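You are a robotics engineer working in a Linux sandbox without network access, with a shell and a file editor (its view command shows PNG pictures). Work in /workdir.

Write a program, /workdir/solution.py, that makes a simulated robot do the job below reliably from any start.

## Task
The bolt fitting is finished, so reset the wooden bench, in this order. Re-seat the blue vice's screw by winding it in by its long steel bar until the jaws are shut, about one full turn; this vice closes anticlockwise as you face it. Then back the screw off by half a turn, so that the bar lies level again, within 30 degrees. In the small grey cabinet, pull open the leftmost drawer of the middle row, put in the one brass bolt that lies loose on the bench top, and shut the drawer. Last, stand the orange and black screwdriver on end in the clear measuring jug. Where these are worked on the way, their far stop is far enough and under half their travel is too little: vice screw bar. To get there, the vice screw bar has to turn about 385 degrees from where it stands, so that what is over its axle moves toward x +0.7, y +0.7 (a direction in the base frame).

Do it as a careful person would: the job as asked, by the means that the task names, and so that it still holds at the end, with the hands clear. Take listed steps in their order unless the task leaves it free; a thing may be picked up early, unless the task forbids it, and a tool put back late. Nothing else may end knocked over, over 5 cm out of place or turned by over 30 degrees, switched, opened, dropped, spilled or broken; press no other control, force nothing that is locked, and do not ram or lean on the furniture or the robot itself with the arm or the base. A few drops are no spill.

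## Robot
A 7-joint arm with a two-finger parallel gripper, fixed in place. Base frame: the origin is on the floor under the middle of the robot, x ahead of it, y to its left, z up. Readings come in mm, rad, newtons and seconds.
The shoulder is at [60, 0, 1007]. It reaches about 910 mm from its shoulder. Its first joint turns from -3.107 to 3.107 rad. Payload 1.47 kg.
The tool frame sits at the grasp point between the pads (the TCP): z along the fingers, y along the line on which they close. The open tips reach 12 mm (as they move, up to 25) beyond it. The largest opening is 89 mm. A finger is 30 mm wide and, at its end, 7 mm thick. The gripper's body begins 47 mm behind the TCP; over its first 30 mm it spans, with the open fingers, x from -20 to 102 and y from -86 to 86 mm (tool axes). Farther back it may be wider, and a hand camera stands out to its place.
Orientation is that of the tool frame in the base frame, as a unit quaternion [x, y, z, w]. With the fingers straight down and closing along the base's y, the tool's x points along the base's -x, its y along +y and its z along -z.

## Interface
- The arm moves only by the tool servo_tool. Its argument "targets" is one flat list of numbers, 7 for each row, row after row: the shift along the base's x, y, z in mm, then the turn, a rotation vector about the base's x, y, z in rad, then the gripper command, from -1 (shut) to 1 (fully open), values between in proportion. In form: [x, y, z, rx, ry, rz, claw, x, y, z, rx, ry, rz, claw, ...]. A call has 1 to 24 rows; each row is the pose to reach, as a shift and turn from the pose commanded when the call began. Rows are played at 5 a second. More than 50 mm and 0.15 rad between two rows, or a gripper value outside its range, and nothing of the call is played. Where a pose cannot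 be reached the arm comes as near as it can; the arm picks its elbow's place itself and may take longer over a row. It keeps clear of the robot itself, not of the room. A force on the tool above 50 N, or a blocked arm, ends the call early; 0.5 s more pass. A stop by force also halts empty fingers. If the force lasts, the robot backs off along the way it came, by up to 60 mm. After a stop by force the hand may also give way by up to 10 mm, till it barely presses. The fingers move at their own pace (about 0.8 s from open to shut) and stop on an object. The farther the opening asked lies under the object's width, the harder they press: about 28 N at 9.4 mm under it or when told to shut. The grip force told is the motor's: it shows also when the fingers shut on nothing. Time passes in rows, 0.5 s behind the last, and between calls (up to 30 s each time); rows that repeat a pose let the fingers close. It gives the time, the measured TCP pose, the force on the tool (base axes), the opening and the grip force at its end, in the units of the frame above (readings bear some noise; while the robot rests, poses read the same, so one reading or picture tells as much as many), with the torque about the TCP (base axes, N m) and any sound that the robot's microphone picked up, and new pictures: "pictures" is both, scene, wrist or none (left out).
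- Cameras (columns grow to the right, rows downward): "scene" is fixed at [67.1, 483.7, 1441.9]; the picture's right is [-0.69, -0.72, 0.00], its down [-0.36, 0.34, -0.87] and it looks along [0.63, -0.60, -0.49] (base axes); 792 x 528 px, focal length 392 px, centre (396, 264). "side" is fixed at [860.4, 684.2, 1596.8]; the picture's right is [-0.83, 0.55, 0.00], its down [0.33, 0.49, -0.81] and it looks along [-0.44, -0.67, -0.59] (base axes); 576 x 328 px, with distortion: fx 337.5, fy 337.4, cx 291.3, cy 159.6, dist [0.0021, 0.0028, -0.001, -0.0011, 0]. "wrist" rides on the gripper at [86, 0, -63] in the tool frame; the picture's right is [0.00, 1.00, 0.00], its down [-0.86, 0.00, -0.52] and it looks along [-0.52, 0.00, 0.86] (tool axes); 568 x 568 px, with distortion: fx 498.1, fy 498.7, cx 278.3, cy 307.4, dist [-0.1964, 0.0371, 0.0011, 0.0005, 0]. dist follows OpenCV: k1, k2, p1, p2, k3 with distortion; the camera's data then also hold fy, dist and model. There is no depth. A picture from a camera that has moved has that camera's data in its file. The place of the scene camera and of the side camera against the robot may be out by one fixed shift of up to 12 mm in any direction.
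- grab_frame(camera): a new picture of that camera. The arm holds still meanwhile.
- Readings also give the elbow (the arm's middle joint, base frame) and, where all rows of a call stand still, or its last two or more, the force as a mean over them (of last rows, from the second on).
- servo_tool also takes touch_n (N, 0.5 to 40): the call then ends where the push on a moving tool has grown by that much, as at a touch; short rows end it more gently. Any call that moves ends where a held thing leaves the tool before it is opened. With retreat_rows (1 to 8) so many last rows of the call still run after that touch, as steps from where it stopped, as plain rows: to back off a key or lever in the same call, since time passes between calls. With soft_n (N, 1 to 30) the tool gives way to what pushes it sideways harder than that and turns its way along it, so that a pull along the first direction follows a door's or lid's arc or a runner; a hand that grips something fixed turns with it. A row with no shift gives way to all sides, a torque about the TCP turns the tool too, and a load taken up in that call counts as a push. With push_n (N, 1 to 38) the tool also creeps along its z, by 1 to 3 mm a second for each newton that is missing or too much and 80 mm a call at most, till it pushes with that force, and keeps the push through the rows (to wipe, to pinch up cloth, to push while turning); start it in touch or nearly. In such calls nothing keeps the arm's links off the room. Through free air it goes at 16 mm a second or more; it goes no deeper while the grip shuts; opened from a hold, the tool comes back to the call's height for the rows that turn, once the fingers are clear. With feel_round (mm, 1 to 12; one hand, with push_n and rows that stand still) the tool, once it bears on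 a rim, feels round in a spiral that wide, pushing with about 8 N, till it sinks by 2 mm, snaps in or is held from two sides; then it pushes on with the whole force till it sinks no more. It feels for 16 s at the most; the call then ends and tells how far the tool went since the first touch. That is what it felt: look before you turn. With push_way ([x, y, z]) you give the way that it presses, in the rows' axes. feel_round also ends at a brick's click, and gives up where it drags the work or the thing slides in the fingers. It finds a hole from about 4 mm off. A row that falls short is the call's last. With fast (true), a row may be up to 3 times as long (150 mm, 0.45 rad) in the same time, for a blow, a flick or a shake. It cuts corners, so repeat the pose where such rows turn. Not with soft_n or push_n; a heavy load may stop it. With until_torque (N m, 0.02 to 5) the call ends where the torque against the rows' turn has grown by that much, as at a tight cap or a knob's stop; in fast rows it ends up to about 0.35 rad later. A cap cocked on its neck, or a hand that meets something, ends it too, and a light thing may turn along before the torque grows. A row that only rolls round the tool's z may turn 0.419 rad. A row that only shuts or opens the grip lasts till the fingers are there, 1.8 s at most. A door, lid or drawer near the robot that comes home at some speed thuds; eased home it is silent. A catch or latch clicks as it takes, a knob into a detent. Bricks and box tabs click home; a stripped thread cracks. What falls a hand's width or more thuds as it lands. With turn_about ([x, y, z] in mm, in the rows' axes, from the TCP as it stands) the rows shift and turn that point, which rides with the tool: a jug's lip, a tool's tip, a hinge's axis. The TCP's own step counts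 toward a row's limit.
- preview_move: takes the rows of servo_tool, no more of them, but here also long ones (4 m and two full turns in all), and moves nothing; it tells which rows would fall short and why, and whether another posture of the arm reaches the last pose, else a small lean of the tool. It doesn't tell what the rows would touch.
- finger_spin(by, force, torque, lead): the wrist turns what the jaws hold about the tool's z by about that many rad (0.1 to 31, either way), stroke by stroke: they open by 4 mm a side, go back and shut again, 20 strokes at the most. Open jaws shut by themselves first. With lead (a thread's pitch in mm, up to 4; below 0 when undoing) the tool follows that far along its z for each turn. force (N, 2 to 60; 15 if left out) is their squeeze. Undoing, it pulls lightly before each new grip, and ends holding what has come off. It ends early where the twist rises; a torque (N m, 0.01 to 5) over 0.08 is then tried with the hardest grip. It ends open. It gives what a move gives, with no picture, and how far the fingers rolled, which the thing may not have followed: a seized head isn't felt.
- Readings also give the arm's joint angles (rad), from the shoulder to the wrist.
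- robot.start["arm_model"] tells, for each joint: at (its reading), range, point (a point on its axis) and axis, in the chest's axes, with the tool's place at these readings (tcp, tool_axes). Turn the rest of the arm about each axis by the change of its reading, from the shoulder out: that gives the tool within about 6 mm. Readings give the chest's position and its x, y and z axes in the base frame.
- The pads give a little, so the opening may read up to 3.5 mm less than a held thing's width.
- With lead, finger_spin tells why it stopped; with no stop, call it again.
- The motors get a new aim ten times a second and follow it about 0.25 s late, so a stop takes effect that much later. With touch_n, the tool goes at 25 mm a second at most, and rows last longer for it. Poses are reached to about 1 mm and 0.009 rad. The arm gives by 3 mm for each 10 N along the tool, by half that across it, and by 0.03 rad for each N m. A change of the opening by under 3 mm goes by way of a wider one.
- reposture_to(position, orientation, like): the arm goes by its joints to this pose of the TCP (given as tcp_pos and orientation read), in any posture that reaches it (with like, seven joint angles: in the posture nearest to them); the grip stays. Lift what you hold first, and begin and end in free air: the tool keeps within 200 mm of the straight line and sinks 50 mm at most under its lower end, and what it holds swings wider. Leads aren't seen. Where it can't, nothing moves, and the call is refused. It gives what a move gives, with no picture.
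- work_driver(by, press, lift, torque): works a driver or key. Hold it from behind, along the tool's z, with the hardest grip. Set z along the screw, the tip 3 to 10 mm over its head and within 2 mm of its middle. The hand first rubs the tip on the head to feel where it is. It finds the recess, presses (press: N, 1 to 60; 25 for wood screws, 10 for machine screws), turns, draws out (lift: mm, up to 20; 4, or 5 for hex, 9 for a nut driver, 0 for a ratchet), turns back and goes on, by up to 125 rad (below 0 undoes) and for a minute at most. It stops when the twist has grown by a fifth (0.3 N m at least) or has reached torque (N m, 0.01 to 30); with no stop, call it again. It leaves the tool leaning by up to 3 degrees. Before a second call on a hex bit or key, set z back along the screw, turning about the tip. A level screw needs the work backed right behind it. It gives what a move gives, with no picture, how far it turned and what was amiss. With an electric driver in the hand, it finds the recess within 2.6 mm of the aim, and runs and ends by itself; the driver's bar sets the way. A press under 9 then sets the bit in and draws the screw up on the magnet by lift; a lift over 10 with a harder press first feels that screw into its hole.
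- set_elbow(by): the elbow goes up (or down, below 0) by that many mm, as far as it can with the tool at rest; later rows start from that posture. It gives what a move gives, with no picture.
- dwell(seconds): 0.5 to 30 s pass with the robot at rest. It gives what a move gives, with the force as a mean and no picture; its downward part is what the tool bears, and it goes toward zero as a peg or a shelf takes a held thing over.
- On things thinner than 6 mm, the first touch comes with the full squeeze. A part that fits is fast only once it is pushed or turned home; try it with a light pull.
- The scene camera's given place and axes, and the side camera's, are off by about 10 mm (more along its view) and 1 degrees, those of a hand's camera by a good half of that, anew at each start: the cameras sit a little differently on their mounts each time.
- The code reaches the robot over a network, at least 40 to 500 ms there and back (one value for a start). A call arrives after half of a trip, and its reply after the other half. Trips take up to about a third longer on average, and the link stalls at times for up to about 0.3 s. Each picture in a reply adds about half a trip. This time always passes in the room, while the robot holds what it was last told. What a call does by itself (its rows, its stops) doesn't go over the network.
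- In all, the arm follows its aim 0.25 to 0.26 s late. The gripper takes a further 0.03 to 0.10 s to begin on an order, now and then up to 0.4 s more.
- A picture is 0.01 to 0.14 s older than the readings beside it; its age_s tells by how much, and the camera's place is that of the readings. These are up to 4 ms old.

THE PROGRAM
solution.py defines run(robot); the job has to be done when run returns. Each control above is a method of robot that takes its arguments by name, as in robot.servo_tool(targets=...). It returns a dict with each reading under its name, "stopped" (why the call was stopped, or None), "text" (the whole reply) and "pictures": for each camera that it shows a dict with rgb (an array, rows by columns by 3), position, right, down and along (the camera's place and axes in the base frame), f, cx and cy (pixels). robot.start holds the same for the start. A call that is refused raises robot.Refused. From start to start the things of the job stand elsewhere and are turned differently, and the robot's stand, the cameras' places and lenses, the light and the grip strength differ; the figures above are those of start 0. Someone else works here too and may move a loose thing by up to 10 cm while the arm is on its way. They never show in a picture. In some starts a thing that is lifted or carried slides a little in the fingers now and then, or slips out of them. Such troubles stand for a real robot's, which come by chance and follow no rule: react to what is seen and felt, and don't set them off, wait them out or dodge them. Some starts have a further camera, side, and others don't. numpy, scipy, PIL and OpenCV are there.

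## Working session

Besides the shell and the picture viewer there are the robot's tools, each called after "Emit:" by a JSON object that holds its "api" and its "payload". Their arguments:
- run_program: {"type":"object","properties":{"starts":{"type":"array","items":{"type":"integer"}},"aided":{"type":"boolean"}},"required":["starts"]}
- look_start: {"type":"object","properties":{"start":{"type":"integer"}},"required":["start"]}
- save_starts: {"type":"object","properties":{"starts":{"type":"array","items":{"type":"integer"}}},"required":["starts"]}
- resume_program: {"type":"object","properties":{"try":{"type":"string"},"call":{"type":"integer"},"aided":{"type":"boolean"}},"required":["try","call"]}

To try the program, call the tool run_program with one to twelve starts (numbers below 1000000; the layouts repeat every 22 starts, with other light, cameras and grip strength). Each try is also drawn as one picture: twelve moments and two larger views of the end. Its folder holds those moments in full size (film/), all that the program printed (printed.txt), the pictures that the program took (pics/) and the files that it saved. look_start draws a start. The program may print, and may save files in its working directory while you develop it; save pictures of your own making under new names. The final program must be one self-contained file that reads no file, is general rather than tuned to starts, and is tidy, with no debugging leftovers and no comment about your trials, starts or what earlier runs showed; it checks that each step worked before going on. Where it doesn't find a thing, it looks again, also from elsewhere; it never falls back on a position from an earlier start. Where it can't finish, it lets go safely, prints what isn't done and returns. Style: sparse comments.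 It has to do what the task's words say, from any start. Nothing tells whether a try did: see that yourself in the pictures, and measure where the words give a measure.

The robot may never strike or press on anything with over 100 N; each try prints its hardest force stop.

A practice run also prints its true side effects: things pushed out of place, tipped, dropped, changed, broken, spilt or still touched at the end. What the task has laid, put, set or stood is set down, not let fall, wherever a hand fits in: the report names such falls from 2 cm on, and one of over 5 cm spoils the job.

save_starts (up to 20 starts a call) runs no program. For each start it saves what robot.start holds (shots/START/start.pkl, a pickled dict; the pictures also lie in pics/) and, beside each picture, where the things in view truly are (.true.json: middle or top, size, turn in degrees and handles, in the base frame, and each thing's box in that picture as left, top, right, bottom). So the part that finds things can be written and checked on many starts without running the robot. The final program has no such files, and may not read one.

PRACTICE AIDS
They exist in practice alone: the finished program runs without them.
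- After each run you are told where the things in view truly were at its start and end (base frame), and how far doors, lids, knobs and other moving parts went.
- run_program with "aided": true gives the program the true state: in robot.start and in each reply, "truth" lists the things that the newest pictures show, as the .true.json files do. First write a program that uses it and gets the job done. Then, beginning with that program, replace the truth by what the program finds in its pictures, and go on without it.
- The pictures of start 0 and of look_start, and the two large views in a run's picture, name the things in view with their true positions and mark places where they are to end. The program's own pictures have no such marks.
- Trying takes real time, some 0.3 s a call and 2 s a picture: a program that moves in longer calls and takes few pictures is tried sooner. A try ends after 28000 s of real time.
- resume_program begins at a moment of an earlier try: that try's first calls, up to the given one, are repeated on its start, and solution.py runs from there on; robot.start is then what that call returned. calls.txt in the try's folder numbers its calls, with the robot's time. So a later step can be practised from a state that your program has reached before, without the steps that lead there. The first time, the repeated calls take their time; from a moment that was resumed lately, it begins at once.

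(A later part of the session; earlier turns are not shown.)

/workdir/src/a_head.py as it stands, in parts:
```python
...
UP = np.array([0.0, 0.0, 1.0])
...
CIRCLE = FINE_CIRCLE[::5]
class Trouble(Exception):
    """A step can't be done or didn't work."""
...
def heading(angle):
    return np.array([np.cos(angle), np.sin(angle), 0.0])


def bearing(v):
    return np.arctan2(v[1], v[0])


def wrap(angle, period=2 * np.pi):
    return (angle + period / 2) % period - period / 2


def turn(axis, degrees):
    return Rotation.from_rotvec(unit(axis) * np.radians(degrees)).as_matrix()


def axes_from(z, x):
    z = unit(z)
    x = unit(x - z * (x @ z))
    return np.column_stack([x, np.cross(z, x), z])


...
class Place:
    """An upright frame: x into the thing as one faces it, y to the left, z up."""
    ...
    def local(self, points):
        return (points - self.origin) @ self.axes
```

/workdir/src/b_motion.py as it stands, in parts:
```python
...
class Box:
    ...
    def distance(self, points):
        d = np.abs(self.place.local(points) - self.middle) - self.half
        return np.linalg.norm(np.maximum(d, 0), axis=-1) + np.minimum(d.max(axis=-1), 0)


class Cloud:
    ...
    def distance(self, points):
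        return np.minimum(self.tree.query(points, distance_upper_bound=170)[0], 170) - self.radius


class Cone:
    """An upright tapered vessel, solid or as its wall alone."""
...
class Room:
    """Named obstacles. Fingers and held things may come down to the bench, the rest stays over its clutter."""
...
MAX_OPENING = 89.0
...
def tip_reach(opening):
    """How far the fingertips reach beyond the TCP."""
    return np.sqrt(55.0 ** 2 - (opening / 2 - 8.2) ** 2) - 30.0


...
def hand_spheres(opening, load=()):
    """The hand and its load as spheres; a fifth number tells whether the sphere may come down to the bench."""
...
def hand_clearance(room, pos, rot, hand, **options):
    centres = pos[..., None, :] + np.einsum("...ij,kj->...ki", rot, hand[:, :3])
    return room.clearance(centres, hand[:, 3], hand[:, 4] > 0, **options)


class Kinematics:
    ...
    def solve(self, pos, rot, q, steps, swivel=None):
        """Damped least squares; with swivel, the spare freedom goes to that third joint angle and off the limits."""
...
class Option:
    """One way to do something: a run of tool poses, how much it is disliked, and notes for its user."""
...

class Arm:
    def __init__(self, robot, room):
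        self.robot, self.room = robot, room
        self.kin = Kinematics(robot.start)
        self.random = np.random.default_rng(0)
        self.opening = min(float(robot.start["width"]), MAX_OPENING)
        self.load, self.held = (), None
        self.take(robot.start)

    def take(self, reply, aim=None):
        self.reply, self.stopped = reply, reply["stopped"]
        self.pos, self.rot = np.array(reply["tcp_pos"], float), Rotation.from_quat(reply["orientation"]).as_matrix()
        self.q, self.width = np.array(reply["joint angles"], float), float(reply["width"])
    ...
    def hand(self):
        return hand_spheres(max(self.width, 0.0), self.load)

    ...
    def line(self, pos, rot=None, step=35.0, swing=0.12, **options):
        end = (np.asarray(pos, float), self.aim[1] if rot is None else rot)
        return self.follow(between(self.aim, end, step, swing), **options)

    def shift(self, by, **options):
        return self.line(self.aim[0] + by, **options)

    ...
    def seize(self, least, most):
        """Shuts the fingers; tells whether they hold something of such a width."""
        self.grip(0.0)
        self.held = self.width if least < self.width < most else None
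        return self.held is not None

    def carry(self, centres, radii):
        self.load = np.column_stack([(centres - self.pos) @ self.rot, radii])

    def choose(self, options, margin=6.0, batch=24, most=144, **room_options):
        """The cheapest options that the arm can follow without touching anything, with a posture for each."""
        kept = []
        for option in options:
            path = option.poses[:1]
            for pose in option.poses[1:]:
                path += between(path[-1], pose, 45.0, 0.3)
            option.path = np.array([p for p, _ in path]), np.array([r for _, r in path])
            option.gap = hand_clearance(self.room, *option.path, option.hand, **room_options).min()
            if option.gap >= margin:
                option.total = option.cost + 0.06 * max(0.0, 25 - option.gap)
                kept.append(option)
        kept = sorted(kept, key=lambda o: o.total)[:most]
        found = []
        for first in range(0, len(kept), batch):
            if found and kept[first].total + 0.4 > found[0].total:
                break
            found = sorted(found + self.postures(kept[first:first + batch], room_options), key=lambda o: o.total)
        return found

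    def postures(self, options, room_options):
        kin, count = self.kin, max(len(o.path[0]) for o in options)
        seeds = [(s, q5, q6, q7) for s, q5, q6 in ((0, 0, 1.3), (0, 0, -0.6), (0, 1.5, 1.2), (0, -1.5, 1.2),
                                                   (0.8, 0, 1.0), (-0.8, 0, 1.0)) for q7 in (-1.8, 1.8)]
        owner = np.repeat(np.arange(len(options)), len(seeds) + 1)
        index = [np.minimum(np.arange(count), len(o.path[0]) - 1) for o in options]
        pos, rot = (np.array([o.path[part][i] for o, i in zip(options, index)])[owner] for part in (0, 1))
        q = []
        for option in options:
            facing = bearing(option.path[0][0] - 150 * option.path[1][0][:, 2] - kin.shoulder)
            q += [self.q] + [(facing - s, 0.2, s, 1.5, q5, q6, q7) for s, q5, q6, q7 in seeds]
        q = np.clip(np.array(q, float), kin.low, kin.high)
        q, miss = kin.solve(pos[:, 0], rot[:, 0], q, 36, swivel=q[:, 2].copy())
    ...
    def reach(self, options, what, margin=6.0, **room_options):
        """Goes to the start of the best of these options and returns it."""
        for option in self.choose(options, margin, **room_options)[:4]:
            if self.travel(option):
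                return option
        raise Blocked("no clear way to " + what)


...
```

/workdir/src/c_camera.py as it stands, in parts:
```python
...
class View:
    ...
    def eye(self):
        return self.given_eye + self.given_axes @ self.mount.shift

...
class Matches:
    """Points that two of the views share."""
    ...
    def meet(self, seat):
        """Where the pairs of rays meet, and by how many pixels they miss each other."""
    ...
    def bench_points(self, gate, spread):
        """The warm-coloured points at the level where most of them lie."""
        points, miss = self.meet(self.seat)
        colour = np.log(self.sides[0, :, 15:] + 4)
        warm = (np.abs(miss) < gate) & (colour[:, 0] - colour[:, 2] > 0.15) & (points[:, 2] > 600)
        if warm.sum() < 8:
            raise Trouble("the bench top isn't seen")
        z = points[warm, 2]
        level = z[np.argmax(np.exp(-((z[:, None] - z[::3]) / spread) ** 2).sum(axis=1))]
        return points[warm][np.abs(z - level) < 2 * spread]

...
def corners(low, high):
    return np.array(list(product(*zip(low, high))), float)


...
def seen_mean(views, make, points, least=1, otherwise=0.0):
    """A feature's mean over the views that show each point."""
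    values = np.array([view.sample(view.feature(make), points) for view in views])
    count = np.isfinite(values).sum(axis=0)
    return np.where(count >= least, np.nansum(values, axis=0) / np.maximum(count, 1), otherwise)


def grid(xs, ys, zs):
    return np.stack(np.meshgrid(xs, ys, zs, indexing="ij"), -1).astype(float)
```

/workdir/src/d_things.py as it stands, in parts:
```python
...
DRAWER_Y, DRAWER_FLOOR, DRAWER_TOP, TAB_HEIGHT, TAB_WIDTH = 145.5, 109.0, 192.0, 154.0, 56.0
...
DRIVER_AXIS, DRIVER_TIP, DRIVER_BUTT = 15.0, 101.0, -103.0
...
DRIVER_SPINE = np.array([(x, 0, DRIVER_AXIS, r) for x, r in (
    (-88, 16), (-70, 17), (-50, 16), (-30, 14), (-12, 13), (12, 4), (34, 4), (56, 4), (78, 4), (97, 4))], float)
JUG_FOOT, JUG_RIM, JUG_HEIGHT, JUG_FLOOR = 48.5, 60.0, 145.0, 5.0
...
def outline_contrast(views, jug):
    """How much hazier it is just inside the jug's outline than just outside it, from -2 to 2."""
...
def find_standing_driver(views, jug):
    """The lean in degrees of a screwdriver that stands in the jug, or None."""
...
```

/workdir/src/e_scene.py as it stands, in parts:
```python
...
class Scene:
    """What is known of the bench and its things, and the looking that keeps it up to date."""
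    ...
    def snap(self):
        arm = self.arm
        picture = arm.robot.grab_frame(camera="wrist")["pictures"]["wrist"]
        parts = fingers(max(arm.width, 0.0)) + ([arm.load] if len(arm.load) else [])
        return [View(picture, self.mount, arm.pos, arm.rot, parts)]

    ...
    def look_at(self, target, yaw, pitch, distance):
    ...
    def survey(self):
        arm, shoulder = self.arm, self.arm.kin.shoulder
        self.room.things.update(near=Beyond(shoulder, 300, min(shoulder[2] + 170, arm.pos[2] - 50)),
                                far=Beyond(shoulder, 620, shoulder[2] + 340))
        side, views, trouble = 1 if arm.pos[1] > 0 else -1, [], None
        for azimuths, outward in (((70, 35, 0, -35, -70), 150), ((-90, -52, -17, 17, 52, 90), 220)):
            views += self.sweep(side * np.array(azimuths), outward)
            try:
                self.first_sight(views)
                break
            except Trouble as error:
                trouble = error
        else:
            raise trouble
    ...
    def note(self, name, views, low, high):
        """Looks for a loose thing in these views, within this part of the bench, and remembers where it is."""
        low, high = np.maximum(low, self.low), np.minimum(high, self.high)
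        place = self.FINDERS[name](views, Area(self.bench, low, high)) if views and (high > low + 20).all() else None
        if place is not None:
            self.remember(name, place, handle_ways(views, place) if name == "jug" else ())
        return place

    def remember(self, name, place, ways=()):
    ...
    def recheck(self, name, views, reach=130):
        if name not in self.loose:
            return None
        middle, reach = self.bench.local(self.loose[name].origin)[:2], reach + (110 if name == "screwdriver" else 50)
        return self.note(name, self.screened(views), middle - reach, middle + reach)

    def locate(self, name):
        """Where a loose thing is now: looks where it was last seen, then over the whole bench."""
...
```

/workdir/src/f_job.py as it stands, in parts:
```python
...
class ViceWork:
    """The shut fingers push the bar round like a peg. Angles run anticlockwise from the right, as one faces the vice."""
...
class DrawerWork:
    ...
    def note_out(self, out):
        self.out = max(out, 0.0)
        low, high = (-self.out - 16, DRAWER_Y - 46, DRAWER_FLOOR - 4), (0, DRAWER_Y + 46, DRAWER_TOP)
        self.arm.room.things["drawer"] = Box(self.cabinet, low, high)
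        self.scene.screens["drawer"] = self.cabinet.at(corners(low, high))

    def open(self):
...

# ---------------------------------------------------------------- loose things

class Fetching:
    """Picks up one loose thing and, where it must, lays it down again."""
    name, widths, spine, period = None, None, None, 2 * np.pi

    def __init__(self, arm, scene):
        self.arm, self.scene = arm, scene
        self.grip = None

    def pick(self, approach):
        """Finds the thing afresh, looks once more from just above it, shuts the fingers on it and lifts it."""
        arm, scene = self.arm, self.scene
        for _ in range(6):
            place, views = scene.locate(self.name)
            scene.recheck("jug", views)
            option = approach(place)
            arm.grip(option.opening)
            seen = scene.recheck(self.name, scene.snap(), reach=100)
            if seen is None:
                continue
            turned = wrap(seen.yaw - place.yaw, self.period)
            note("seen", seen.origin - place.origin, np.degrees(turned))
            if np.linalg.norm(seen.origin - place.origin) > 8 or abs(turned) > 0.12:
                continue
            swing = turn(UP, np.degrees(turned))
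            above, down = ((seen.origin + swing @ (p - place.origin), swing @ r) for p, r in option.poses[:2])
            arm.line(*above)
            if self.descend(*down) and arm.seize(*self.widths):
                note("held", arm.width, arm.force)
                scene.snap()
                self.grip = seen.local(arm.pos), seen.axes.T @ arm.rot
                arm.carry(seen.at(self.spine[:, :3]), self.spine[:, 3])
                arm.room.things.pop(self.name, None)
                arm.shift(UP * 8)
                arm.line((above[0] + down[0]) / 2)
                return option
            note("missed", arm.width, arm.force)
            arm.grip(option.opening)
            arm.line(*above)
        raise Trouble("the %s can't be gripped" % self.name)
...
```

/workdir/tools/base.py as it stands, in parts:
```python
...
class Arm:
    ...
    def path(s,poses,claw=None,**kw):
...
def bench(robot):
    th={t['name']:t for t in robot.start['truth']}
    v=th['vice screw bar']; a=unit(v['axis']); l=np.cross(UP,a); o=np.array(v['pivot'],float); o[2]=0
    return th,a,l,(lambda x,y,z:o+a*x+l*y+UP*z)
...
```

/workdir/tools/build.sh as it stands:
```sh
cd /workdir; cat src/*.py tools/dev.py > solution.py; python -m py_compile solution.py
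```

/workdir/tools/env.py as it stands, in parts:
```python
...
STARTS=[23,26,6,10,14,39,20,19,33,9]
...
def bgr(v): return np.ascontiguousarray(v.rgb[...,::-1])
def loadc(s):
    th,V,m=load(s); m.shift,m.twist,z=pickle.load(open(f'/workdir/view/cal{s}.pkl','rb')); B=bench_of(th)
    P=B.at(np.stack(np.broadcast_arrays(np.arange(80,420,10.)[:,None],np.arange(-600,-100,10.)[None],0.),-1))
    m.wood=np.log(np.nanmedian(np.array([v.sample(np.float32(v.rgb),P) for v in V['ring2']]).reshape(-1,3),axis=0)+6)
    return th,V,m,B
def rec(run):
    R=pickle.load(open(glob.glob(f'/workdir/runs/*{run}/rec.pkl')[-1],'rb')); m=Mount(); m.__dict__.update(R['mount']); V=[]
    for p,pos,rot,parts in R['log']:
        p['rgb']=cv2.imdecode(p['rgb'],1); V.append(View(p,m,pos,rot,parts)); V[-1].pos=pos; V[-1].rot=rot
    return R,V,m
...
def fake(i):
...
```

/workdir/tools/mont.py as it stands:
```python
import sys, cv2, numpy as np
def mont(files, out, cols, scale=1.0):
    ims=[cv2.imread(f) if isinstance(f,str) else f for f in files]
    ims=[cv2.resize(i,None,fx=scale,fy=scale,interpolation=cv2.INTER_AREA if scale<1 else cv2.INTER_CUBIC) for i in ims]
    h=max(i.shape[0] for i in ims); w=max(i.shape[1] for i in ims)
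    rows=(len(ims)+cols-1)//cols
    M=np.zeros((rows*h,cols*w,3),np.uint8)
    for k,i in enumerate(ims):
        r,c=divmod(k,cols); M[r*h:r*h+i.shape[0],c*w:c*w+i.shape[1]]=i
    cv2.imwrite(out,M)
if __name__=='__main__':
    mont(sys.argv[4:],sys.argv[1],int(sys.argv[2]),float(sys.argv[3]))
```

View /workdir/view/lay.png

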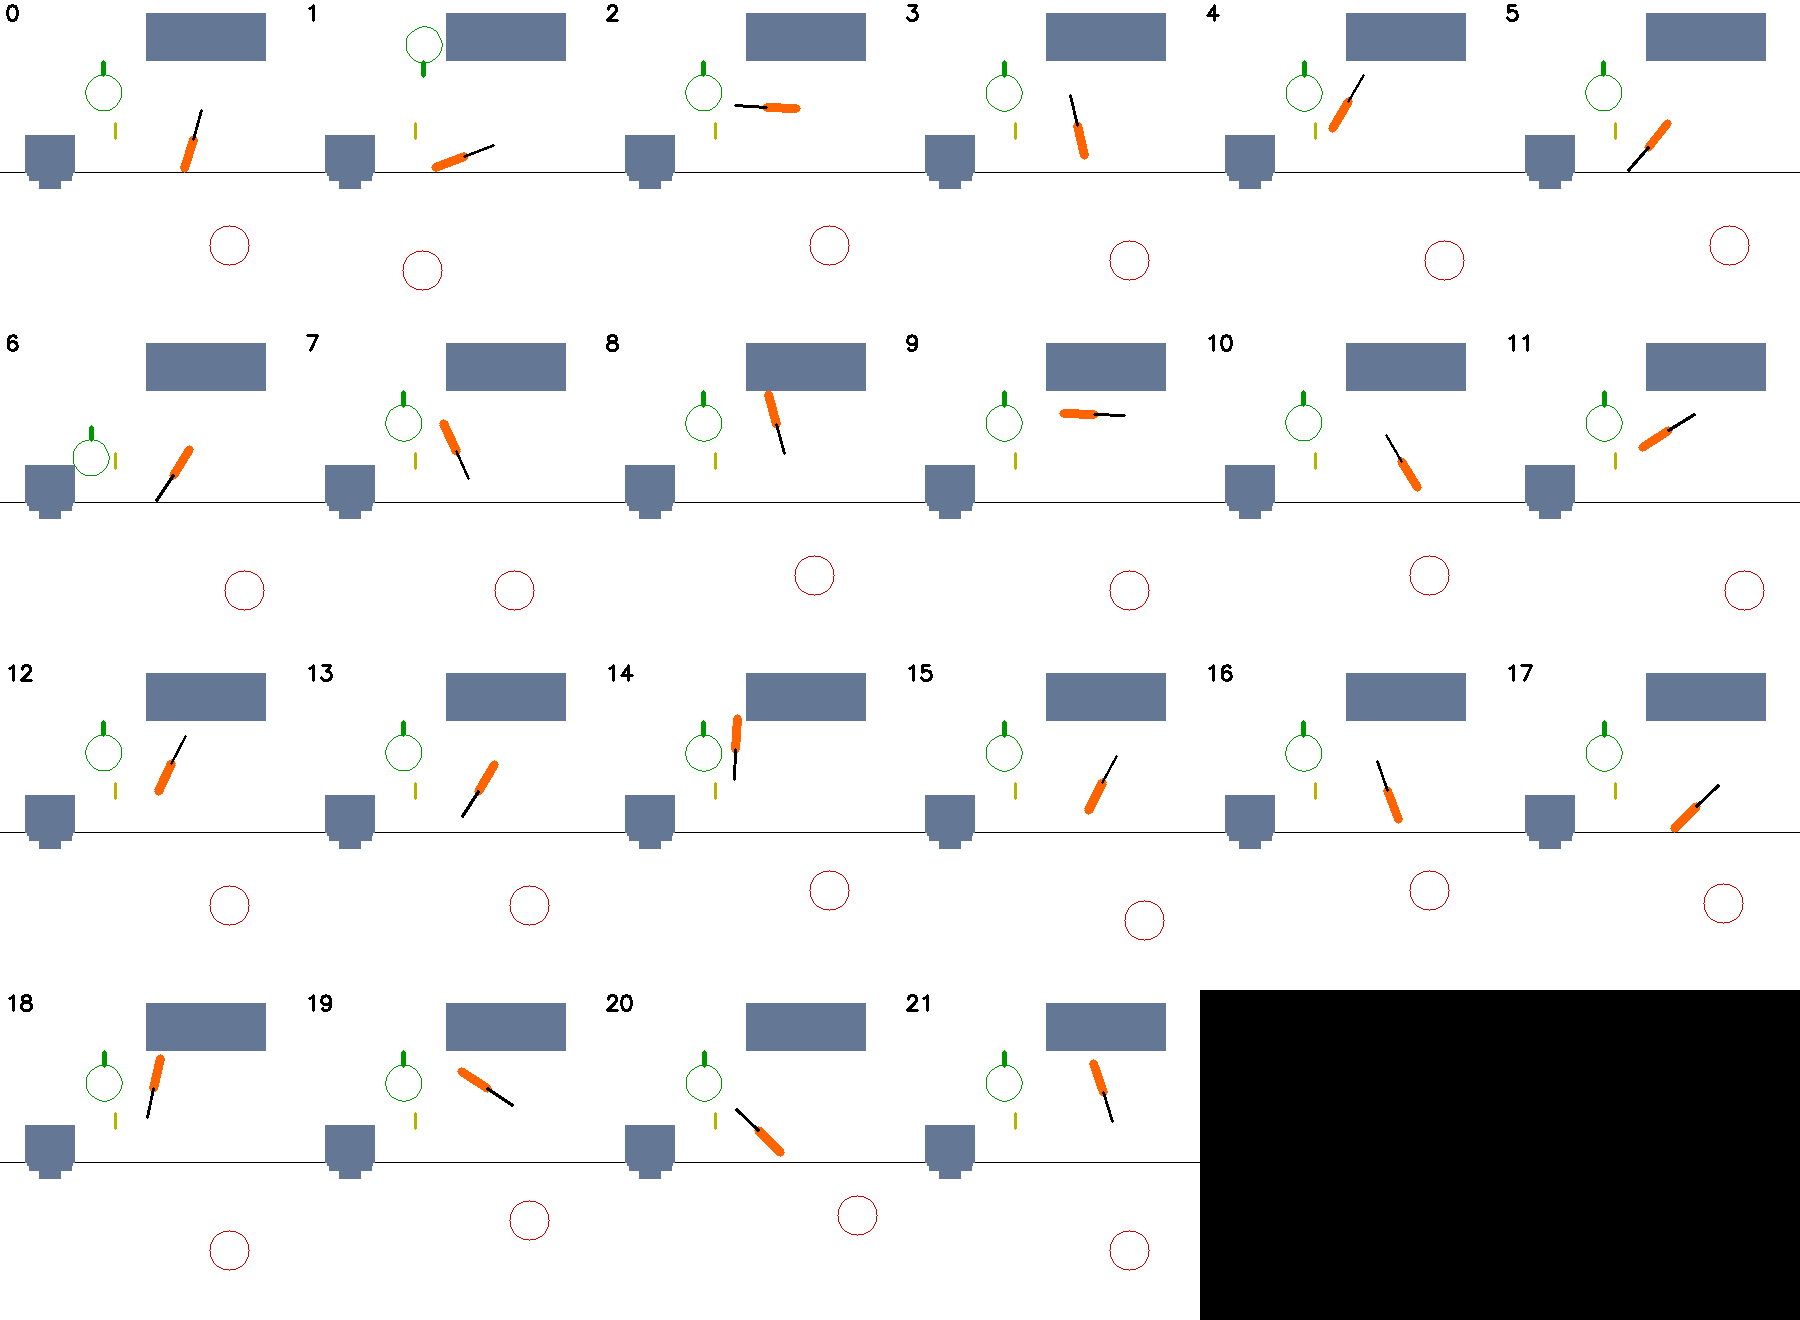

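```bash
cd /workdir; cat > /tmp/t11.py <<'E'
exec(open('/workdir/tools/env.py').read())
R,V,m=rec('013_start0'); m.shift*=0; m.twist=np.eye(3); vs=V[:5]
M=Matches(vs); P,miss=M.meet(M.seat); c=np.log(M.sides[0,:,15:]+4); w=c[:,0]-c[:,2]; ok=np.abs(miss)<15
for z in range(500,1100,30):
    k=ok&(P[:,2]>z)&(P[:,2]<=z+30); print(z,k.sum(),(k&(w>.15)).sum(),(k&(w>.25)).sum(), np.linalg.norm(P[k,:2],axis=1).mean().round() if k.any() else '')
for s in STARTS+[1]:
    th,V2,m2,B=loadc(s); print(s,(m2.wood[0]-m2.wood[1]).round(2),(m2.wood[1]-m2.wood[2]).round(2),np.exp(m2.wood).round(),{k:len(v) for k,v in V2.items()})
cv2.imwrite('/workdir/view/a.png',np.vstack([np.hstack([cv2.resize(bgr(v),(320,320)) for v in V[k:k+6]]) for k in (0,6,12)]))
E
python /tmp/t11.py
```

```text
500 0 0 0 
530 0 0 0 
560 0 0 0 
590 1 0 0 1665.0
620 1 0 0 885.0
650 1 0 0 1578.0
680 20 18 2 1640.0
710 61 47 4 1405.0
740 13 12 7 1565.0
770 2 1 1 1179.0
800 2 0 0 847.0
830 39 36 36 731.0
860 3 2 1 1016.0
890 1 0 0 791.0
920 4 2 2 895.0
950 0 0 0 
980 0 0 0 
1010 0 0 0 
1040 0 0 0 
1070 4 0 0 689.0
23 0.1 0.22 [166. 151. 121.] {'ring1': 5, 'ring2': 4, 'vice': 2, 'cab': 2, 'jug': 2, 'bolt': 1, 'sd': 1}
26 0.13 0.14 [151. 132. 115.] {'ring1': 4, 'ring2': 4, 'vice': 2, 'cab': 2, 'jug': 2, 'bolt': 1, 'sd': 1}
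6 0.17 0.19 [223. 189. 156.] {'ring1': 5, 'ring2': 4, 'vice': 2, 'cab': 2, 'jug': 2, 'bolt': 1, 'sd': 1}
10 0.12 0.15 [170. 150. 129.] {'ring1': 5, 'ring2': 4, 'vice': 2, 'cab': 2, 'jug': 2, 'bolt': 1, 'sd': 1}
14 0.16 0.19 [223. 190. 157.] {'ring1': 4, 'ring2': 3, 'vice': 2, 'cab': 2, 'jug': 2, 'bolt': 1, 'sd': 1}
39 0.13 0.17 [174. 154. 129.] {'ring1': 5, 'ring2': 4, 'vice': 2, 'cab': 2, 'jug': 2, 'bolt': 1, 'sd': 1}
20 0.18 0.24 [207. 173. 137.] {'ring1': 5, 'ring2': 3, 'vice': 2, 'cab': 2, 'jug': 2, 'bolt': 1, 'sd': 1}
19 0.14 0.18 [191. 166. 139.] {'ring1': 4, 'ring2': 4, 'vice': 2, 'cab': 2, 'jug': 2, 'bolt': 1, 'sd': 1}
33 0.18 0.31 [172. 144. 105.] {'ring1': 4, 'ring2': 4, 'vice': 2, 'cab': 2, 'jug': 2, 'bolt': 1, 'sd': 1}
9 0.15 0.21 [187. 161. 131.] {'ring1': 5, 'ring2': 4, 'vice': 2, 'cab': 2, 'jug': 2, 'bolt': 1, 'sd': 1}
1 0.21 0.29 [197. 159. 119.] {'ring1': 5, 'ring2': 4, 'vice': 2, 'cab': 2, 'jug': 2, 'bolt': 1, 'sd': 1}
```

View /workdir/view/a.png

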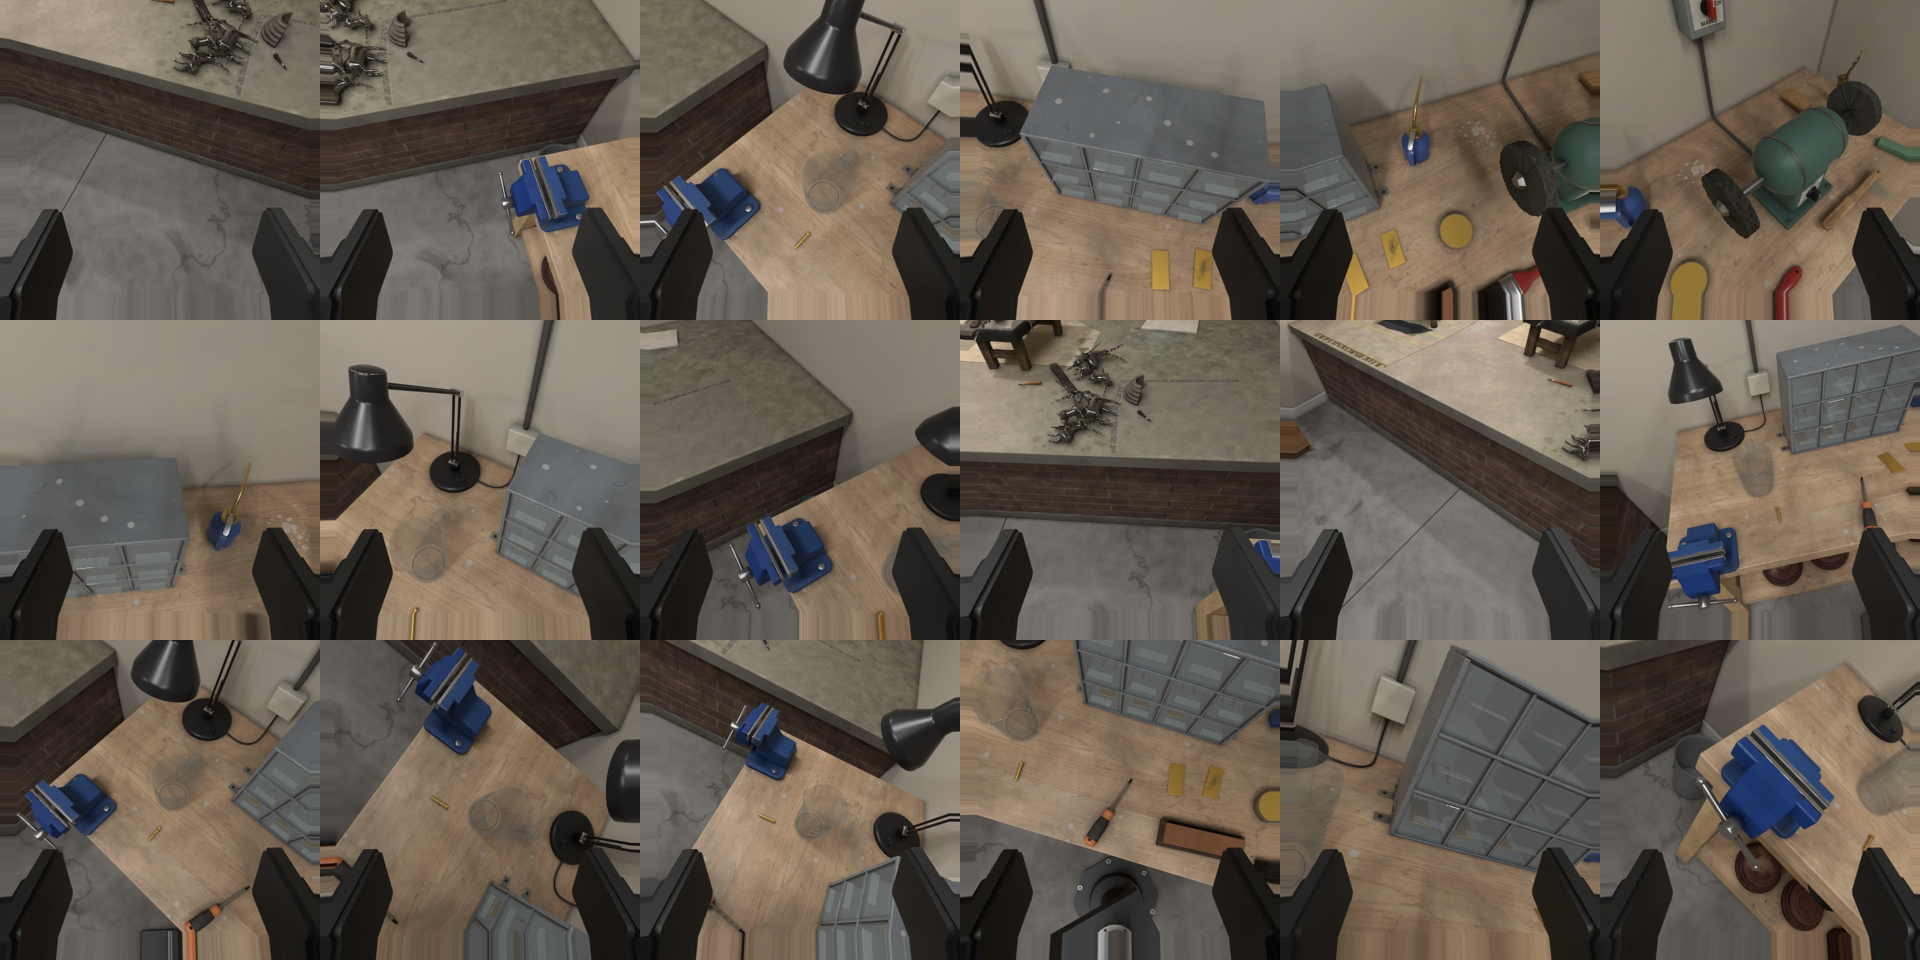

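```bash
cd /workdir; python - <<'E'
p='src/c_camera.py'; s=open(p).read()
s=s.replace('''"""The warm-coloured points at the level where most of them lie."""''','''"""The warm-coloured points near the robot, at the level where most of them lie."""''')
s=s.replace("""& (points[:, 2] > 600)
""","""& (points[:, 2] > 600)
        warm &= np.hypot(points[:, 0], points[:, 1]) < 1100
""")
open(p,'w').write(s)
p='src/e_scene.py'; s=open(p).read()
s=s.replace("(((70, 35, 0, -35, -70), 150), ((-90, -52, -17, 17, 52, 90), 220))","(((70, 42, 14, -14, -42, -70), 130), ((-90, -56, -28, 0, 28, 56, 90), 200))")
open(p,'w').write(s)
p='src/b_motion.py'; s=open(p).read()
s=s.replace('''    def choose(self, options, margin=6.0, batch=24, most=144, **room_options):
        """The cheapest options that the arm can follow without touching anything, with a posture for each."""''',
'''    def choose(self, options, margin=6.0, seeds=POSTURES, batch=24, most=144, **room_options):
        """The cheapest options that the arm can follow without touching anything, with a posture for each."""''')
s=s.replace("self.postures(kept[first:first + batch], room_options)","self.postures(kept[first:first + batch], seeds, room_options)")
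s=s.replace('''    def postures(self, options, room_options):
        kin, count = self.kin, max(len(o.path[0]) for o in options)
        seeds = [(s, q5, q6, q7) for s, q5, q6 in ((0, 0, 1.3), (0, 0, -0.6), (0, 1.5, 1.2), (0, -1.5, 1.2),
                                                   (0.8, 0, 1.0), (-0.8, 0, 1.0)) for q7 in (-1.8, 1.8)]
''','''    def postures(self, options, seeds, room_options):
        kin, count = self.kin, max(len(o.path[0]) for o in options)
''')
s=s.replace('''class Arm:
''','''class Arm:
    POSTURES = [(swivel, q5, q6, q7) for q7 in (-1.8, 1.8) for swivel, q5, q6 in (
        (0, 0, 1.3), (0, 0, -0.6), (0, 1.5, 1.2), (0, -1.5, 1.2), (0.8, 0, 1.0), (-0.8, 0, 1.0))]

''')
open(p,'w').write(s)

p='src/f_job.py'; s=open(p).read()
head=s[:s.index('# ---------------------------------------------------------------- loose things')]
tail='''# ---------------------------------------------------------------- loose things

class Fetching:
    """Picks up one loose thing. Where the hand has no room for a proper grip, it first slides the thing clear."""
    name, spine, period, opening = None, None, 2 * np.pi, None

    def __init__(self, arm, scene):
        self.arm, self.scene = arm, scene
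        self.grip = self.taken_from = None

    def tool_at(self, place):
        return place.at(self.grip[0]), place.axes @ self.grip[1]

    def approach(self, place):
        """Goes over the thing; tells whether for a proper grip or only for a hold."""
        self.arm.grip(self.opening)
        with suppress(Blocked):
            return self.arm.reach(self.grips(place), "the " + self.name, margin=7, without=(self.name,)), True
        return self.arm.reach(self.holds(place), "the " + self.name, margin=3, without=(self.name,)), False

    def pick(self):
        """Finds the thing afresh, looks once more from just above it, shuts the fingers on it and lifts it."""
        arm, scene = self.arm, self.scene
        for _ in range(8):
            place, views = scene.locate(self.name)
            scene.recheck("jug", views)
            option, proper = self.approach(place)
            arm.grip(option.opening)
            seen = scene.recheck(self.name, scene.snap(), reach=100)
            if seen is None:
                continue
            turned = wrap(seen.yaw - place.yaw, self.period)
            note("seen", seen.origin - place.origin, np.degrees(turned))
            if np.linalg.norm(seen.origin - place.origin) > 8 or abs(turned) > 0.12:
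                continue
            swing = turn(UP, np.degrees(turned))
            above, down = ((seen.origin + swing @ (p - place.origin), swing @ r) for p, r in option.poses)
            arm.line(*above)
            if self.descend(option, *down) and arm.seize(*option.widths):
                note("held", arm.width, arm.force)
                self.grip, self.taken_from = (seen.local(arm.pos), seen.axes.T @ arm.rot), seen
                arm.room.things.pop(self.name, None)
                if proper:
                    arm.carry(seen.at(self.spine[:, :3]), self.spine[:, 3])
                    arm.shift(UP * 8)
                    arm.line((above[0] + down[0]) / 2)
                    return
                self.slide_clear(seen)
            note("not lifted", arm.width, arm.force)
            self.let_go(option.opening)
        raise Trouble("the %s can't be gripped" % self.name)

    def let_go(self, opening):
        arm = self.arm
        arm.load = ()
        arm.grip(opening)
        arm.shift(-arm.rot[:, 2] * 80)

    def slides(self, place):
        arm, scene = self.arm, self.scene
        for lead, way, far, yaw in product((0, 70), CIRCLE[::2], (60, 110, 170), (0, 45, -45)):
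            first = Place(place.at(lead, 0, 0), place.yaw)
            end = Place(first.origin + way * far, place.yaw + np.radians(yaw))
            under = np.array([p.at(self.spine[:, :3] * [1, 1, 0]) for p in (first, end)])
            grip = next(self.grips(end))
            room = hand_clearance(arm.room, *grip.poses[1], grip.hand[grip.hand[:, 4] == 0])
            if scene.bench.local(under[1])[:, 0].min() > 40 and room > 12:
                swept = np.linspace(*under, 6)[2:, :, None] + CIRCLE[::4] * 20
                cost = (lead + far + abs(yaw)) / 100 + max(40 - room, 0) / 15
                cost += 8 * (1 - seen_mean(scene.overview, on_wood, swept, otherwise=0.7).mean())
                yield Option([self.tool_at(p) for p in (place, first, end)], cost, arm.hand, place=end)

    def slide_clear(self, place):
        arm, centres = self.arm, place.at(self.spine[:, :3])
        free = np.min([thing.distance(centres) for thing in arm.room.things.values()], axis=0)
        arm.carry(centres, np.minimum(self.spine[:, 3], free - 4))
        for option in arm.choose(self.slides(place), margin=0.5, seeds=())[:1]:
            note("slide", option.cost, option.gap, option.place.origin - place.origin)
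            for pos, rot in option.poses:
                if not arm.line(pos + UP, rot, step=12, swing=0.06, touch_n=6):
                    break
            self.scene.remember(self.name, Place(option.place.origin + arm.pos - option.poses[-1][0], option.place.yaw))
            return
        raise Trouble("the %s is hemmed in" % self.name)

    def put_back(self):
        arm = self.arm
        pos, rot = self.tool_at(self.taken_from)
        if np.linalg.norm(arm.pos - pos) > 5:
            poses = [(pos - rot[:, 2] * 60, rot), (pos + UP * 8, rot)]
            arm.reach([Option(poses, 0, hand_spheres(arm.width))], "where the %s lay" % self.name, margin=0)
            if arm.line(*poses[1], touch_n=4):
                arm.line(pos - UP * 3, step=3, touch_n=3)
        self.let_go(arm.width + 15)

    def lost(self):
        """After a slip, the thing is first looked for under the hand."""
        note("slipped", self.arm.pos)
        spot = np.clip(self.scene.bench.local(self.arm.tip)[:2], self.scene.low + 50, self.scene.high - 50)
        self.scene.loose[self.name] = Place(self.scene.bench.at(*spot, 0), 0)


class BoltWork(Fetching):
    name, period, opening = "bolt", np.pi, 30.0
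    spine = np.array([(x, 0, 4, 6) for x in (-20, 0, 20)], float)

    def __init__(self, arm, scene, drawer):
        super().__init__(arm, scene)
        self.drawer, self.cabinet = drawer, scene.cabinet

    def pinches(self, bolt, skews, opening, widths):
        for skew, flip, pitch in product(skews, (0, 180), (0, 12, -12, 24, -24, 33, -33)):
            along = heading(bolt.yaw + np.radians(flip + skew))
            rot = turn(np.cross(UP, along), pitch) @ axes_from(-UP, along)
            corner = rot[:, 2] * tip_reach(opening) + rot[:, 0] * np.sign(pitch) * 15
            down = bolt.origin + along * np.sign(pitch) * 4 - corner
            yield Option([(down - rot[:, 2] * 90, rot), (down, rot)], abs(skew - skews[0]) / 20 + abs(pitch) / 10,
                         hand_spheres(opening), opening=opening, widths=widths)

    def grips(self, bolt):
        return self.pinches(bolt, (0, 18, -18), 26.0, (3, 12))

    def holds(self, bolt):
        """End to end."""
        return self.pinches(bolt, (90,), 66.0, (42, 55))

    def descend(self, option, pos, rot):
        """The fingertips feel for the bench and shut just over it."""
        arm = self.arm
        if arm.line(pos - rot[:, 2] * 10, rot, touch_n=4):
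            arm.line(pos - UP * 8, step=3, touch_n=3)
        note("bench", arm.pos[2] - pos[2], arm.force)
        if not arm.stopped or abs(arm.pos[2] - pos[2]) > 5:
            return False
        arm.shift(UP - rot[:, 2] * (tip_reach(np.mean(option.widths)) - tip_reach(option.opening)))
        return True

    def places(self, hand):
        cabinet = self.cabinet
        spot = cabinet.at(30 - self.drawer.out, DRAWER_Y, DRAWER_FLOOR)
        for yaw, pitch in product((0, 8, -8, 16, -16), (0, 10, 20)):
            rot = turn(UP, yaw) @ turn(cabinet.y, -pitch) @ axes_from(-UP, -cabinet.x)
            poses = [(spot + UP * height - rot[:, 2] * tip_reach(6), rot) for height in (125, 25)]
            yield Option(poses, abs(yaw) / 12 + pitch / 15, hand)

    def lay_in_drawer(self):
        arm = self.arm
        above, down = arm.reach(self.places(arm.hand), "the open drawer", margin=4, without=("drawer",)).poses
        if arm.line(down[0] + UP * 15, step=20, touch_n=4):
            arm.line(down[0] - UP * 25, step=4, touch_n=3)
        height = self.cabinet.local(arm.tip)[2] - DRAWER_FLOOR
        note("over floor", height, arm.force)
        if height < 40:
            arm.shift(UP * 1.5)
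            arm.grip(13.0)
            arm.load = ()
        arm.line(*above)
        if arm.held:
            raise Trouble("the fingers don't get down into the drawer")

    def brass_in_drawer(self):
        """How many square millimetres of brass show on the drawer's floor."""
        cabinet, out = self.cabinet, self.drawer.out
        self.arm.grip(MAX_OPENING)
        views = self.scene.look_at(cabinet.at(-out / 2, DRAWER_Y, DRAWER_FLOOR), cabinet.yaw, 75, 330)
        floor = cabinet.at(grid(np.arange(4 - out, 20), DRAWER_Y + np.arange(-41, 42), [DRAWER_FLOOR + 4]))
        return float((seen_mean(views, brass, floor) > 0).sum()) if views else np.nan

    def stow(self):
        before = self.brass_in_drawer()
        for _ in range(5):
            try:
                self.pick()
                self.lay_in_drawer()
            except Slipped:
                self.lost()
            after = self.brass_in_drawer()
            note("brass", before, after)
            if after > before + 80:
                return
        raise Trouble("the bolt doesn't show in the drawer")


class DriverWork(Fetching):
    name, spine, opening = "screwdriver", DRIVER_SPINE, 58.0
    TIP_OFFSET, LEAN = 25.0, 8.0

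    def pinch(self, driver, at, tilt, lean, camera, opening, widths, cost):
        rot = turn(driver.y, -tilt) @ turn(driver.x, lean) @ axes_from(-UP, -camera * driver.x)
        tips = np.vstack([corners((-15, -w / 2 - 7, tip_reach(w)), (15, w / 2 + 7, tip_reach(w))) for w in (opening, widths[0])])
        down = driver.at(at, 0, DRIVER_AXIS) + rot[:, 2] * (2.5 - DRIVER_AXIS - (tips @ rot[2]).min()) / rot[2, 2]
        return Option([(down - rot[:, 2] * 100, rot), (down, rot)], cost, hand_spheres(opening), opening=opening, widths=widths)

    def grips(self, driver):
        """The fingers take the handle's end and slant toward the tip, the camera behind them."""
        for tilt, at, lean, opening in product((12, 20, 5, 28), (-72, -64, -78), (0, 9, -9), (58.0, 48.0)):
            cost = abs(tilt - 12) / 12 + abs(at + 72) / 10 + abs(lean) / 8 + (58 - opening) / 12
            yield self.pinch(driver, at, tilt, lean, 1, opening, (26, 37), cost)

    def holds(self, driver):
        """By the shaft."""
        for at, tilt, lean, camera in product((30, 55, 78), (0, 18, -18, 32, -32), (0, 14, -14, 26, -26), (1, -1)):
            yield self.pinch(driver, at, tilt, lean, camera, 24.0, (2.5, 10), at / 60 + abs(tilt) / 20 + abs(lean) / 12)

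    def descend(self, option, pos, rot):
        return self.arm.line(pos, rot, step=20, touch_n=4) or self.arm.pos[2] - pos[2] < 3

    def upright(self, tip, lean, facing):
        """The tool's pose for the tip at this point and the shaft leaning by this vector, in degrees."""
        pos, rot = self.grip
        axes = axes_from(-heading(facing), -UP)
        axes = Rotation.from_rotvec(np.radians(np.cross(UP, lean))).as_matrix() @ axes
        return tip + axes @ (pos - [DRIVER_TIP, 0, DRIVER_AXIS]), axes @ rot

    def insertions(self, jug, hand):
        spot, level = jug.at(-self.TIP_OFFSET, 0, JUG_FLOOR), UP * (JUG_HEIGHT + 18)
        for aside, slant in product((0, 15, -15, 30, -30, 45, -45, 65, -65), (0, 20, 38)):
            facing = bearing(jug.origin - self.scene.axis) + np.radians(aside)
            back = -heading(facing)
            entry = (jug.origin + back * 20 if slant else spot) + level
            poses = [self.upright(entry + back * 150, back * slant, facing), self.upright(entry, back * slant, facing),
                     self.upright(spot + UP * 8, back * 0, facing), self.upright(spot + UP * 8, -jug.x * 3, facing)]
            yield Option(poses, abs(aside) / 40 + slant / 15, hand, facing=facing, spot=spot)

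    def stand_in_jug(self):
        arm, scene = self.arm, self.scene
        for _ in range(5):
            jug = scene.loose["jug"]
            wall = Cone(jug.origin, JUG_FOOT, JUG_RIM, JUG_HEIGHT, hollow=True)
            option = arm.reach(self.insertions(jug, arm.hand), "the jug", margin=4, without=("jug", "spout"), extra=[wall])
            if not self.jug_stays(jug):
                continue
            if arm.line(*option.poses[1], touch_n=3) and arm.line(*option.poses[2], step=15, touch_n=2):
                arm.shift(-UP * 25, step=3, touch_n=2)
            height = arm.pos[2] - option.poses[2][0][2] + 8
            note("floor", height, arm.force)
            touched = arm.stopped
            note("inside", outline_contrast(scene.snap(), jug))
            if touched and -12 < height < 24:
                arm.line(*self.upright(option.spot + UP * (height + 0.5), -jug.x * self.LEAN, option.facing), swing=0.04)
                arm.grip(arm.width + 14)
                arm.load = ()
                arm.shift(-arm.rot[:, 2] * 60 + UP * 10, step=15)
                return
            arm.line(*option.poses[1], step=15)
            arm.line(*option.poses[0])
            scene.locate("jug")
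        raise Trouble("the screwdriver doesn't go into the jug")

    def jug_stays(self, jug):
        seen = self.scene.recheck("jug", self.scene.snap()) or self.scene.locate("jug")[0]
        note("jug", seen.origin - jug.origin)
        return np.linalg.norm(seen.origin - jug.origin) < 8

    def stands(self):
        scene, jug, views = self.scene, self.scene.loose["jug"], []
        self.arm.room.things["standing"] = Cone(jug.origin + UP * 130, 65, 100, 85)
        for aside, pitch in ((-20, 45), (25, 30)):
            views += scene.look_at(jug.at(0, 0, 110), bearing(jug.origin - scene.axis) + np.radians(aside), pitch, 420)
        lean = find_standing_driver(views, jug)
        note("stands", lean, find_standing_driver.debug)
        return lean is not None

    def stand(self):
        for _ in range(6):
            self.arm.room.things.pop("standing", None)
            self.scene.locate("jug")
            try:
                self.pick()
                self.stand_in_jug()
            except Slipped:
                self.lost()
            if self.stands():
                return
        raise Trouble("the screwdriver doesn't show standing in the jug")


# ---------------------------------------------------------------- the job

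class Job:
    STEPS = ["winding the vice shut", "backing its screw off", "opening the drawer", "putting the bolt in",
             "shutting the drawer", "standing the screwdriver in the jug"]

    def __init__(self, robot):
        self.arm = Arm(robot, Room())
        self.scene = Scene(self.arm)
        self.done, self.fetching = 0, []

    def work(self):
        arm, scene = self.arm, self.scene
        scene.survey()
        vice, drawer = ViceWork(arm, scene), DrawerWork(arm, scene)
        bolt, driver = self.fetching = BoltWork(arm, scene, drawer), DriverWork(arm, scene)
        for step in (vice.wind_in, vice.back_off, drawer.open, bolt.stow, drawer.shut, driver.stand):
            step()
            self.done += 1

    def let_go(self):
        """Puts back what is carried and takes the hand away."""
        arm, carried = self.arm, [work for work in self.fetching if work.grip is not None]
        if arm.held and carried:
            carried[-1].put_back()
        elif arm.held:
            arm.grip(arm.width + 15)
        if self.scene.bench is not None:
            self.scene.look_at(self.scene.bench.at(150, (self.scene.low + self.scene.high)[1] / 2, 0), self.scene.bench.yaw, 70, 520)


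def run(robot):
    job = Job(robot)
    try:
        job.work()
        print("Done: the bench is reset.")
    except (Trouble, robot.Refused) as error:
        print("Stopped: %s. Not done: %s." % (error, "; ".join(Job.STEPS[job.done:])))
        with suppress(Trouble, robot.Refused):
            job.let_go()
'''
open(p,'w').write(head+tail)
E
cat > /tmp/t9.py <<'E'
exec(open('/workdir/tools/env.py').read())
def best(arm,opts,**k):
    f=arm.choose(list(opts),**k)
    return f[0] if f else None
d=lambda o: 'NONE' if o is None else '%.1f/%.1f g%d'%(o.cost,o.total,o.gap)
globals()['seen_mean']=lambda *a,**k: np.ones(3)
def fetch(W,arm,sc,B):
    P=sc.loose[W.name]; o=[W.name]
    g=best(arm,W.grips(P),margin=7,without=(W.name,)); o+=[d(g)]
    if g is None:
        g=best(arm,W.holds(P),margin=3,without=(W.name,)); o+=['hold',d(g)]
        if g is None: return o,P,next(W.grips(P))
        arm.pos,arm.rot=g.poses[1]; arm.q=arm.kin.solve(arm.pos[None],arm.rot[None],g.q[None],20)[0][0]; arm.width=np.mean(g.widths)
        W.grip=P.local(arm.pos),P.axes.T@arm.rot; arm.room.things.pop(W.name,None); c=P.at(W.spine[:,:3])
        free=np.min([t.distance(c) for t in arm.room.things.values()],axis=0); arm.carry(c,np.minimum(W.spine[:,3],free-4))
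        s=best(arm,W.slides(P),margin=.5,seeds=()); o+=['slide',d(s)]; arm.load=()
        if s is None: return o,P,next(W.grips(P))
        o+=[(B.local(s.place.origin)-B.local(P.origin))[:2].round(),round(np.degrees(s.place.yaw-P.yaw))]
        P=s.place; g=best(arm,W.grips(P),margin=7,without=(W.name,)); o+=[d(g)]
    return o,P,g
for i in map(int,sys.argv[1:]) if sys.argv[1:] else range(22):
    arm,sc,B=fake(i); t=time.time()
    if 'screwdriver' not in sc.loose: arm,sc,B=fake(i+22)
    D=DrawerWork(arm,sc); D.note_out(120)
    o=[i]+fetch(BoltWork(arm,sc,D),arm,sc,B)[0]
    D.note_out(0); S=DriverWork(arm,sc); o2,P,g=fetch(S,arm,sc,B); o+=o2
    p,r=g.poses[1]; S.grip=P.local(p),P.axes.T@r; load=np.column_stack([(P.at(DRIVER_SPINE[:,:3])-p)@r,DRIVER_SPINE[:,3]]); arm.room.things.pop('screwdriver',None)
    J=sc.loose['jug']; g=best(arm,S.insertions(J,hand_spheres(33,load)),margin=4,without=('jug','spout'),extra=[Cone(J.origin,JUG_FOOT,JUG_RIM,JUG_HEIGHT,True)])
    print(*o,'jug',d(g),round(time.time()-t,1))
E
python /tmp/t9.py 0 6 8 9 14 18 19 21 7; sh tools/build.sh
```

```text
0 bolt 0.0/1.0 g12 screwdriver 0.0/1.7 g19 jug 0.0/1.1 g13 1.3
6 bolt NONE hold NONE screwdriver 0.0/0.5 g19 jug 0.0/1.0 g13 1.0
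8 bolt 0.0/1.0 g12 screwdriver NONE hold 0.5/1.2 g14 slide 1.9/3.2 g4 [-58. -16.] 45 0.0/0.9 g12 jug 0.0/1.4 g13 2.2
9 bolt 0.0/1.0 g12 screwdriver NONE hold 1.7/2.4 g15 slide 1.2/2.1 g10 [-58. -16.] 0 0.0/0.5 g19 jug 0.0/1.1 g13 2.7
14 bolt 0.0/1.0 g12 screwdriver NONE hold 1.3/2.4 g8 slide 2.1/3.1 g9 [-106.  -28.] -45 0.0/0.5 g19 jug 0.0/1.5 g13 2.6
18 bolt 0.0/1.0 g12 screwdriver NONE hold 0.5/1.3 g14 slide 1.6/2.6 g8 [-58.  16.] -45 0.0/0.5 g19 jug 0.0/1.1 g13 2.5
19 bolt 0.0/1.0 g12 screwdriver 1.7/2.7 g9 jug 0.0/1.4 g13 1.1
21 bolt 0.0/1.0 g12 screwdriver NONE hold 0.5/1.2 g14 slide 1.6/2.5 g10 [-42. -42.] 45 0.0/0.5 g19 jug 0.0/1.0 g13 2.4
7 bolt 0.0/1.0 g12 screwdriver 0.6/1.1 g18 jug 0.0/1.3 g13 1.1
```

```bash
cd /workdir; cat > /tmp/t12.py <<'E'
exec(open('/workdir/tools/env.py').read())
arm,sc,B=fake(6); D=DrawerWork(arm,sc); D.note_out(120); W=BoltWork(arm,sc,D); P=sc.loose['bolt']
print(B.local(sc.loose['jug'].origin))
for k,o in enumerate(W.holds(P)):
    out=[]
    for pos,rot in o.poses:
        c=pos+o.hand[:,:3]@rot.T
        g={n:(t.distance(c)-o.hand[:,3]) for n,t in arm.room.things.items()}
        n=min(g,key=lambda n:g[n].min()); out+=[n,round(g[n].min()),o.hand[g[n].argmin(),:4]]
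    print(k,B.axes.T@o.poses[1][1][:,2],*out)
E
python /tmp/t12.py
```

```text
[ 207.53 -136.93    0.  ]
0 [ 0.  0. -1.] jug 13 [  8.    40.   -14.91   7.  ] jug -63 [ 92.   0. -73.  21.]
1 [-0.   -0.21 -0.98] jug -4 [ 92.   0. -73.  21.] jug -57 [ 92.   0. -73.  21.]
2 [ 0.    0.21 -0.98] jug 23 [10.   37.   14.09  5.  ] jug -54 [ 92.   0. -73.  21.]
3 [-0.   -0.41 -0.91] jug -23 [  0.    41.   -30.91  12.  ] jug -55 [   0.   18. -110.   36.]
4 [ 0.    0.41 -0.91] jug 43 [10.   37.   14.09  5.  ] jug -38 [ 92.   0. -73.  21.]
5 [-0.   -0.54 -0.84] jug -31 [  0.    41.   -30.91  12.  ] jug -65 [   0.   18. -110.   36.]
6 [ 0.    0.54 -0.84] drawer 28 [  0.    66.74 -62.85  12.  ] jug -30 [ 92.   0. -73.  21.]
7 [ 0.  0. -1.] jug 13 [ -8.   -40.   -14.91   7.  ] jug -31 [-38.   0. -95.  18.]
8 [ 0.    0.21 -0.98] jug 23 [-10.   -37.    14.09   5.  ] jug -18 [-38.   0. -95.  18.]
9 [-0.   -0.21 -0.98] jug -2 [  0.   -41.   -30.91  12.  ] jug -42 [-38.   0. -95.  18.]
10 [ 0.    0.41 -0.91] jug 43 [-10.   -37.    14.09   5.  ] jug 7 [-38.   0. -95.  18.]
11 [-0.   -0.41 -0.91] jug -23 [  0.   -41.   -30.91  12.  ] jug -60 [-38.   0. -95.  18.]
12 [ 0.    0.54 -0.84] drawer 28 [  0.   -66.74 -62.85  12.  ] jug 17 [-10.   -37.    14.09   5.  ]
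13 [-0.   -0.54 -0.84] jug -31 [  0.   -41.   -30.91  12.  ] jug -65 [   0.  -18. -110.   36.]
```

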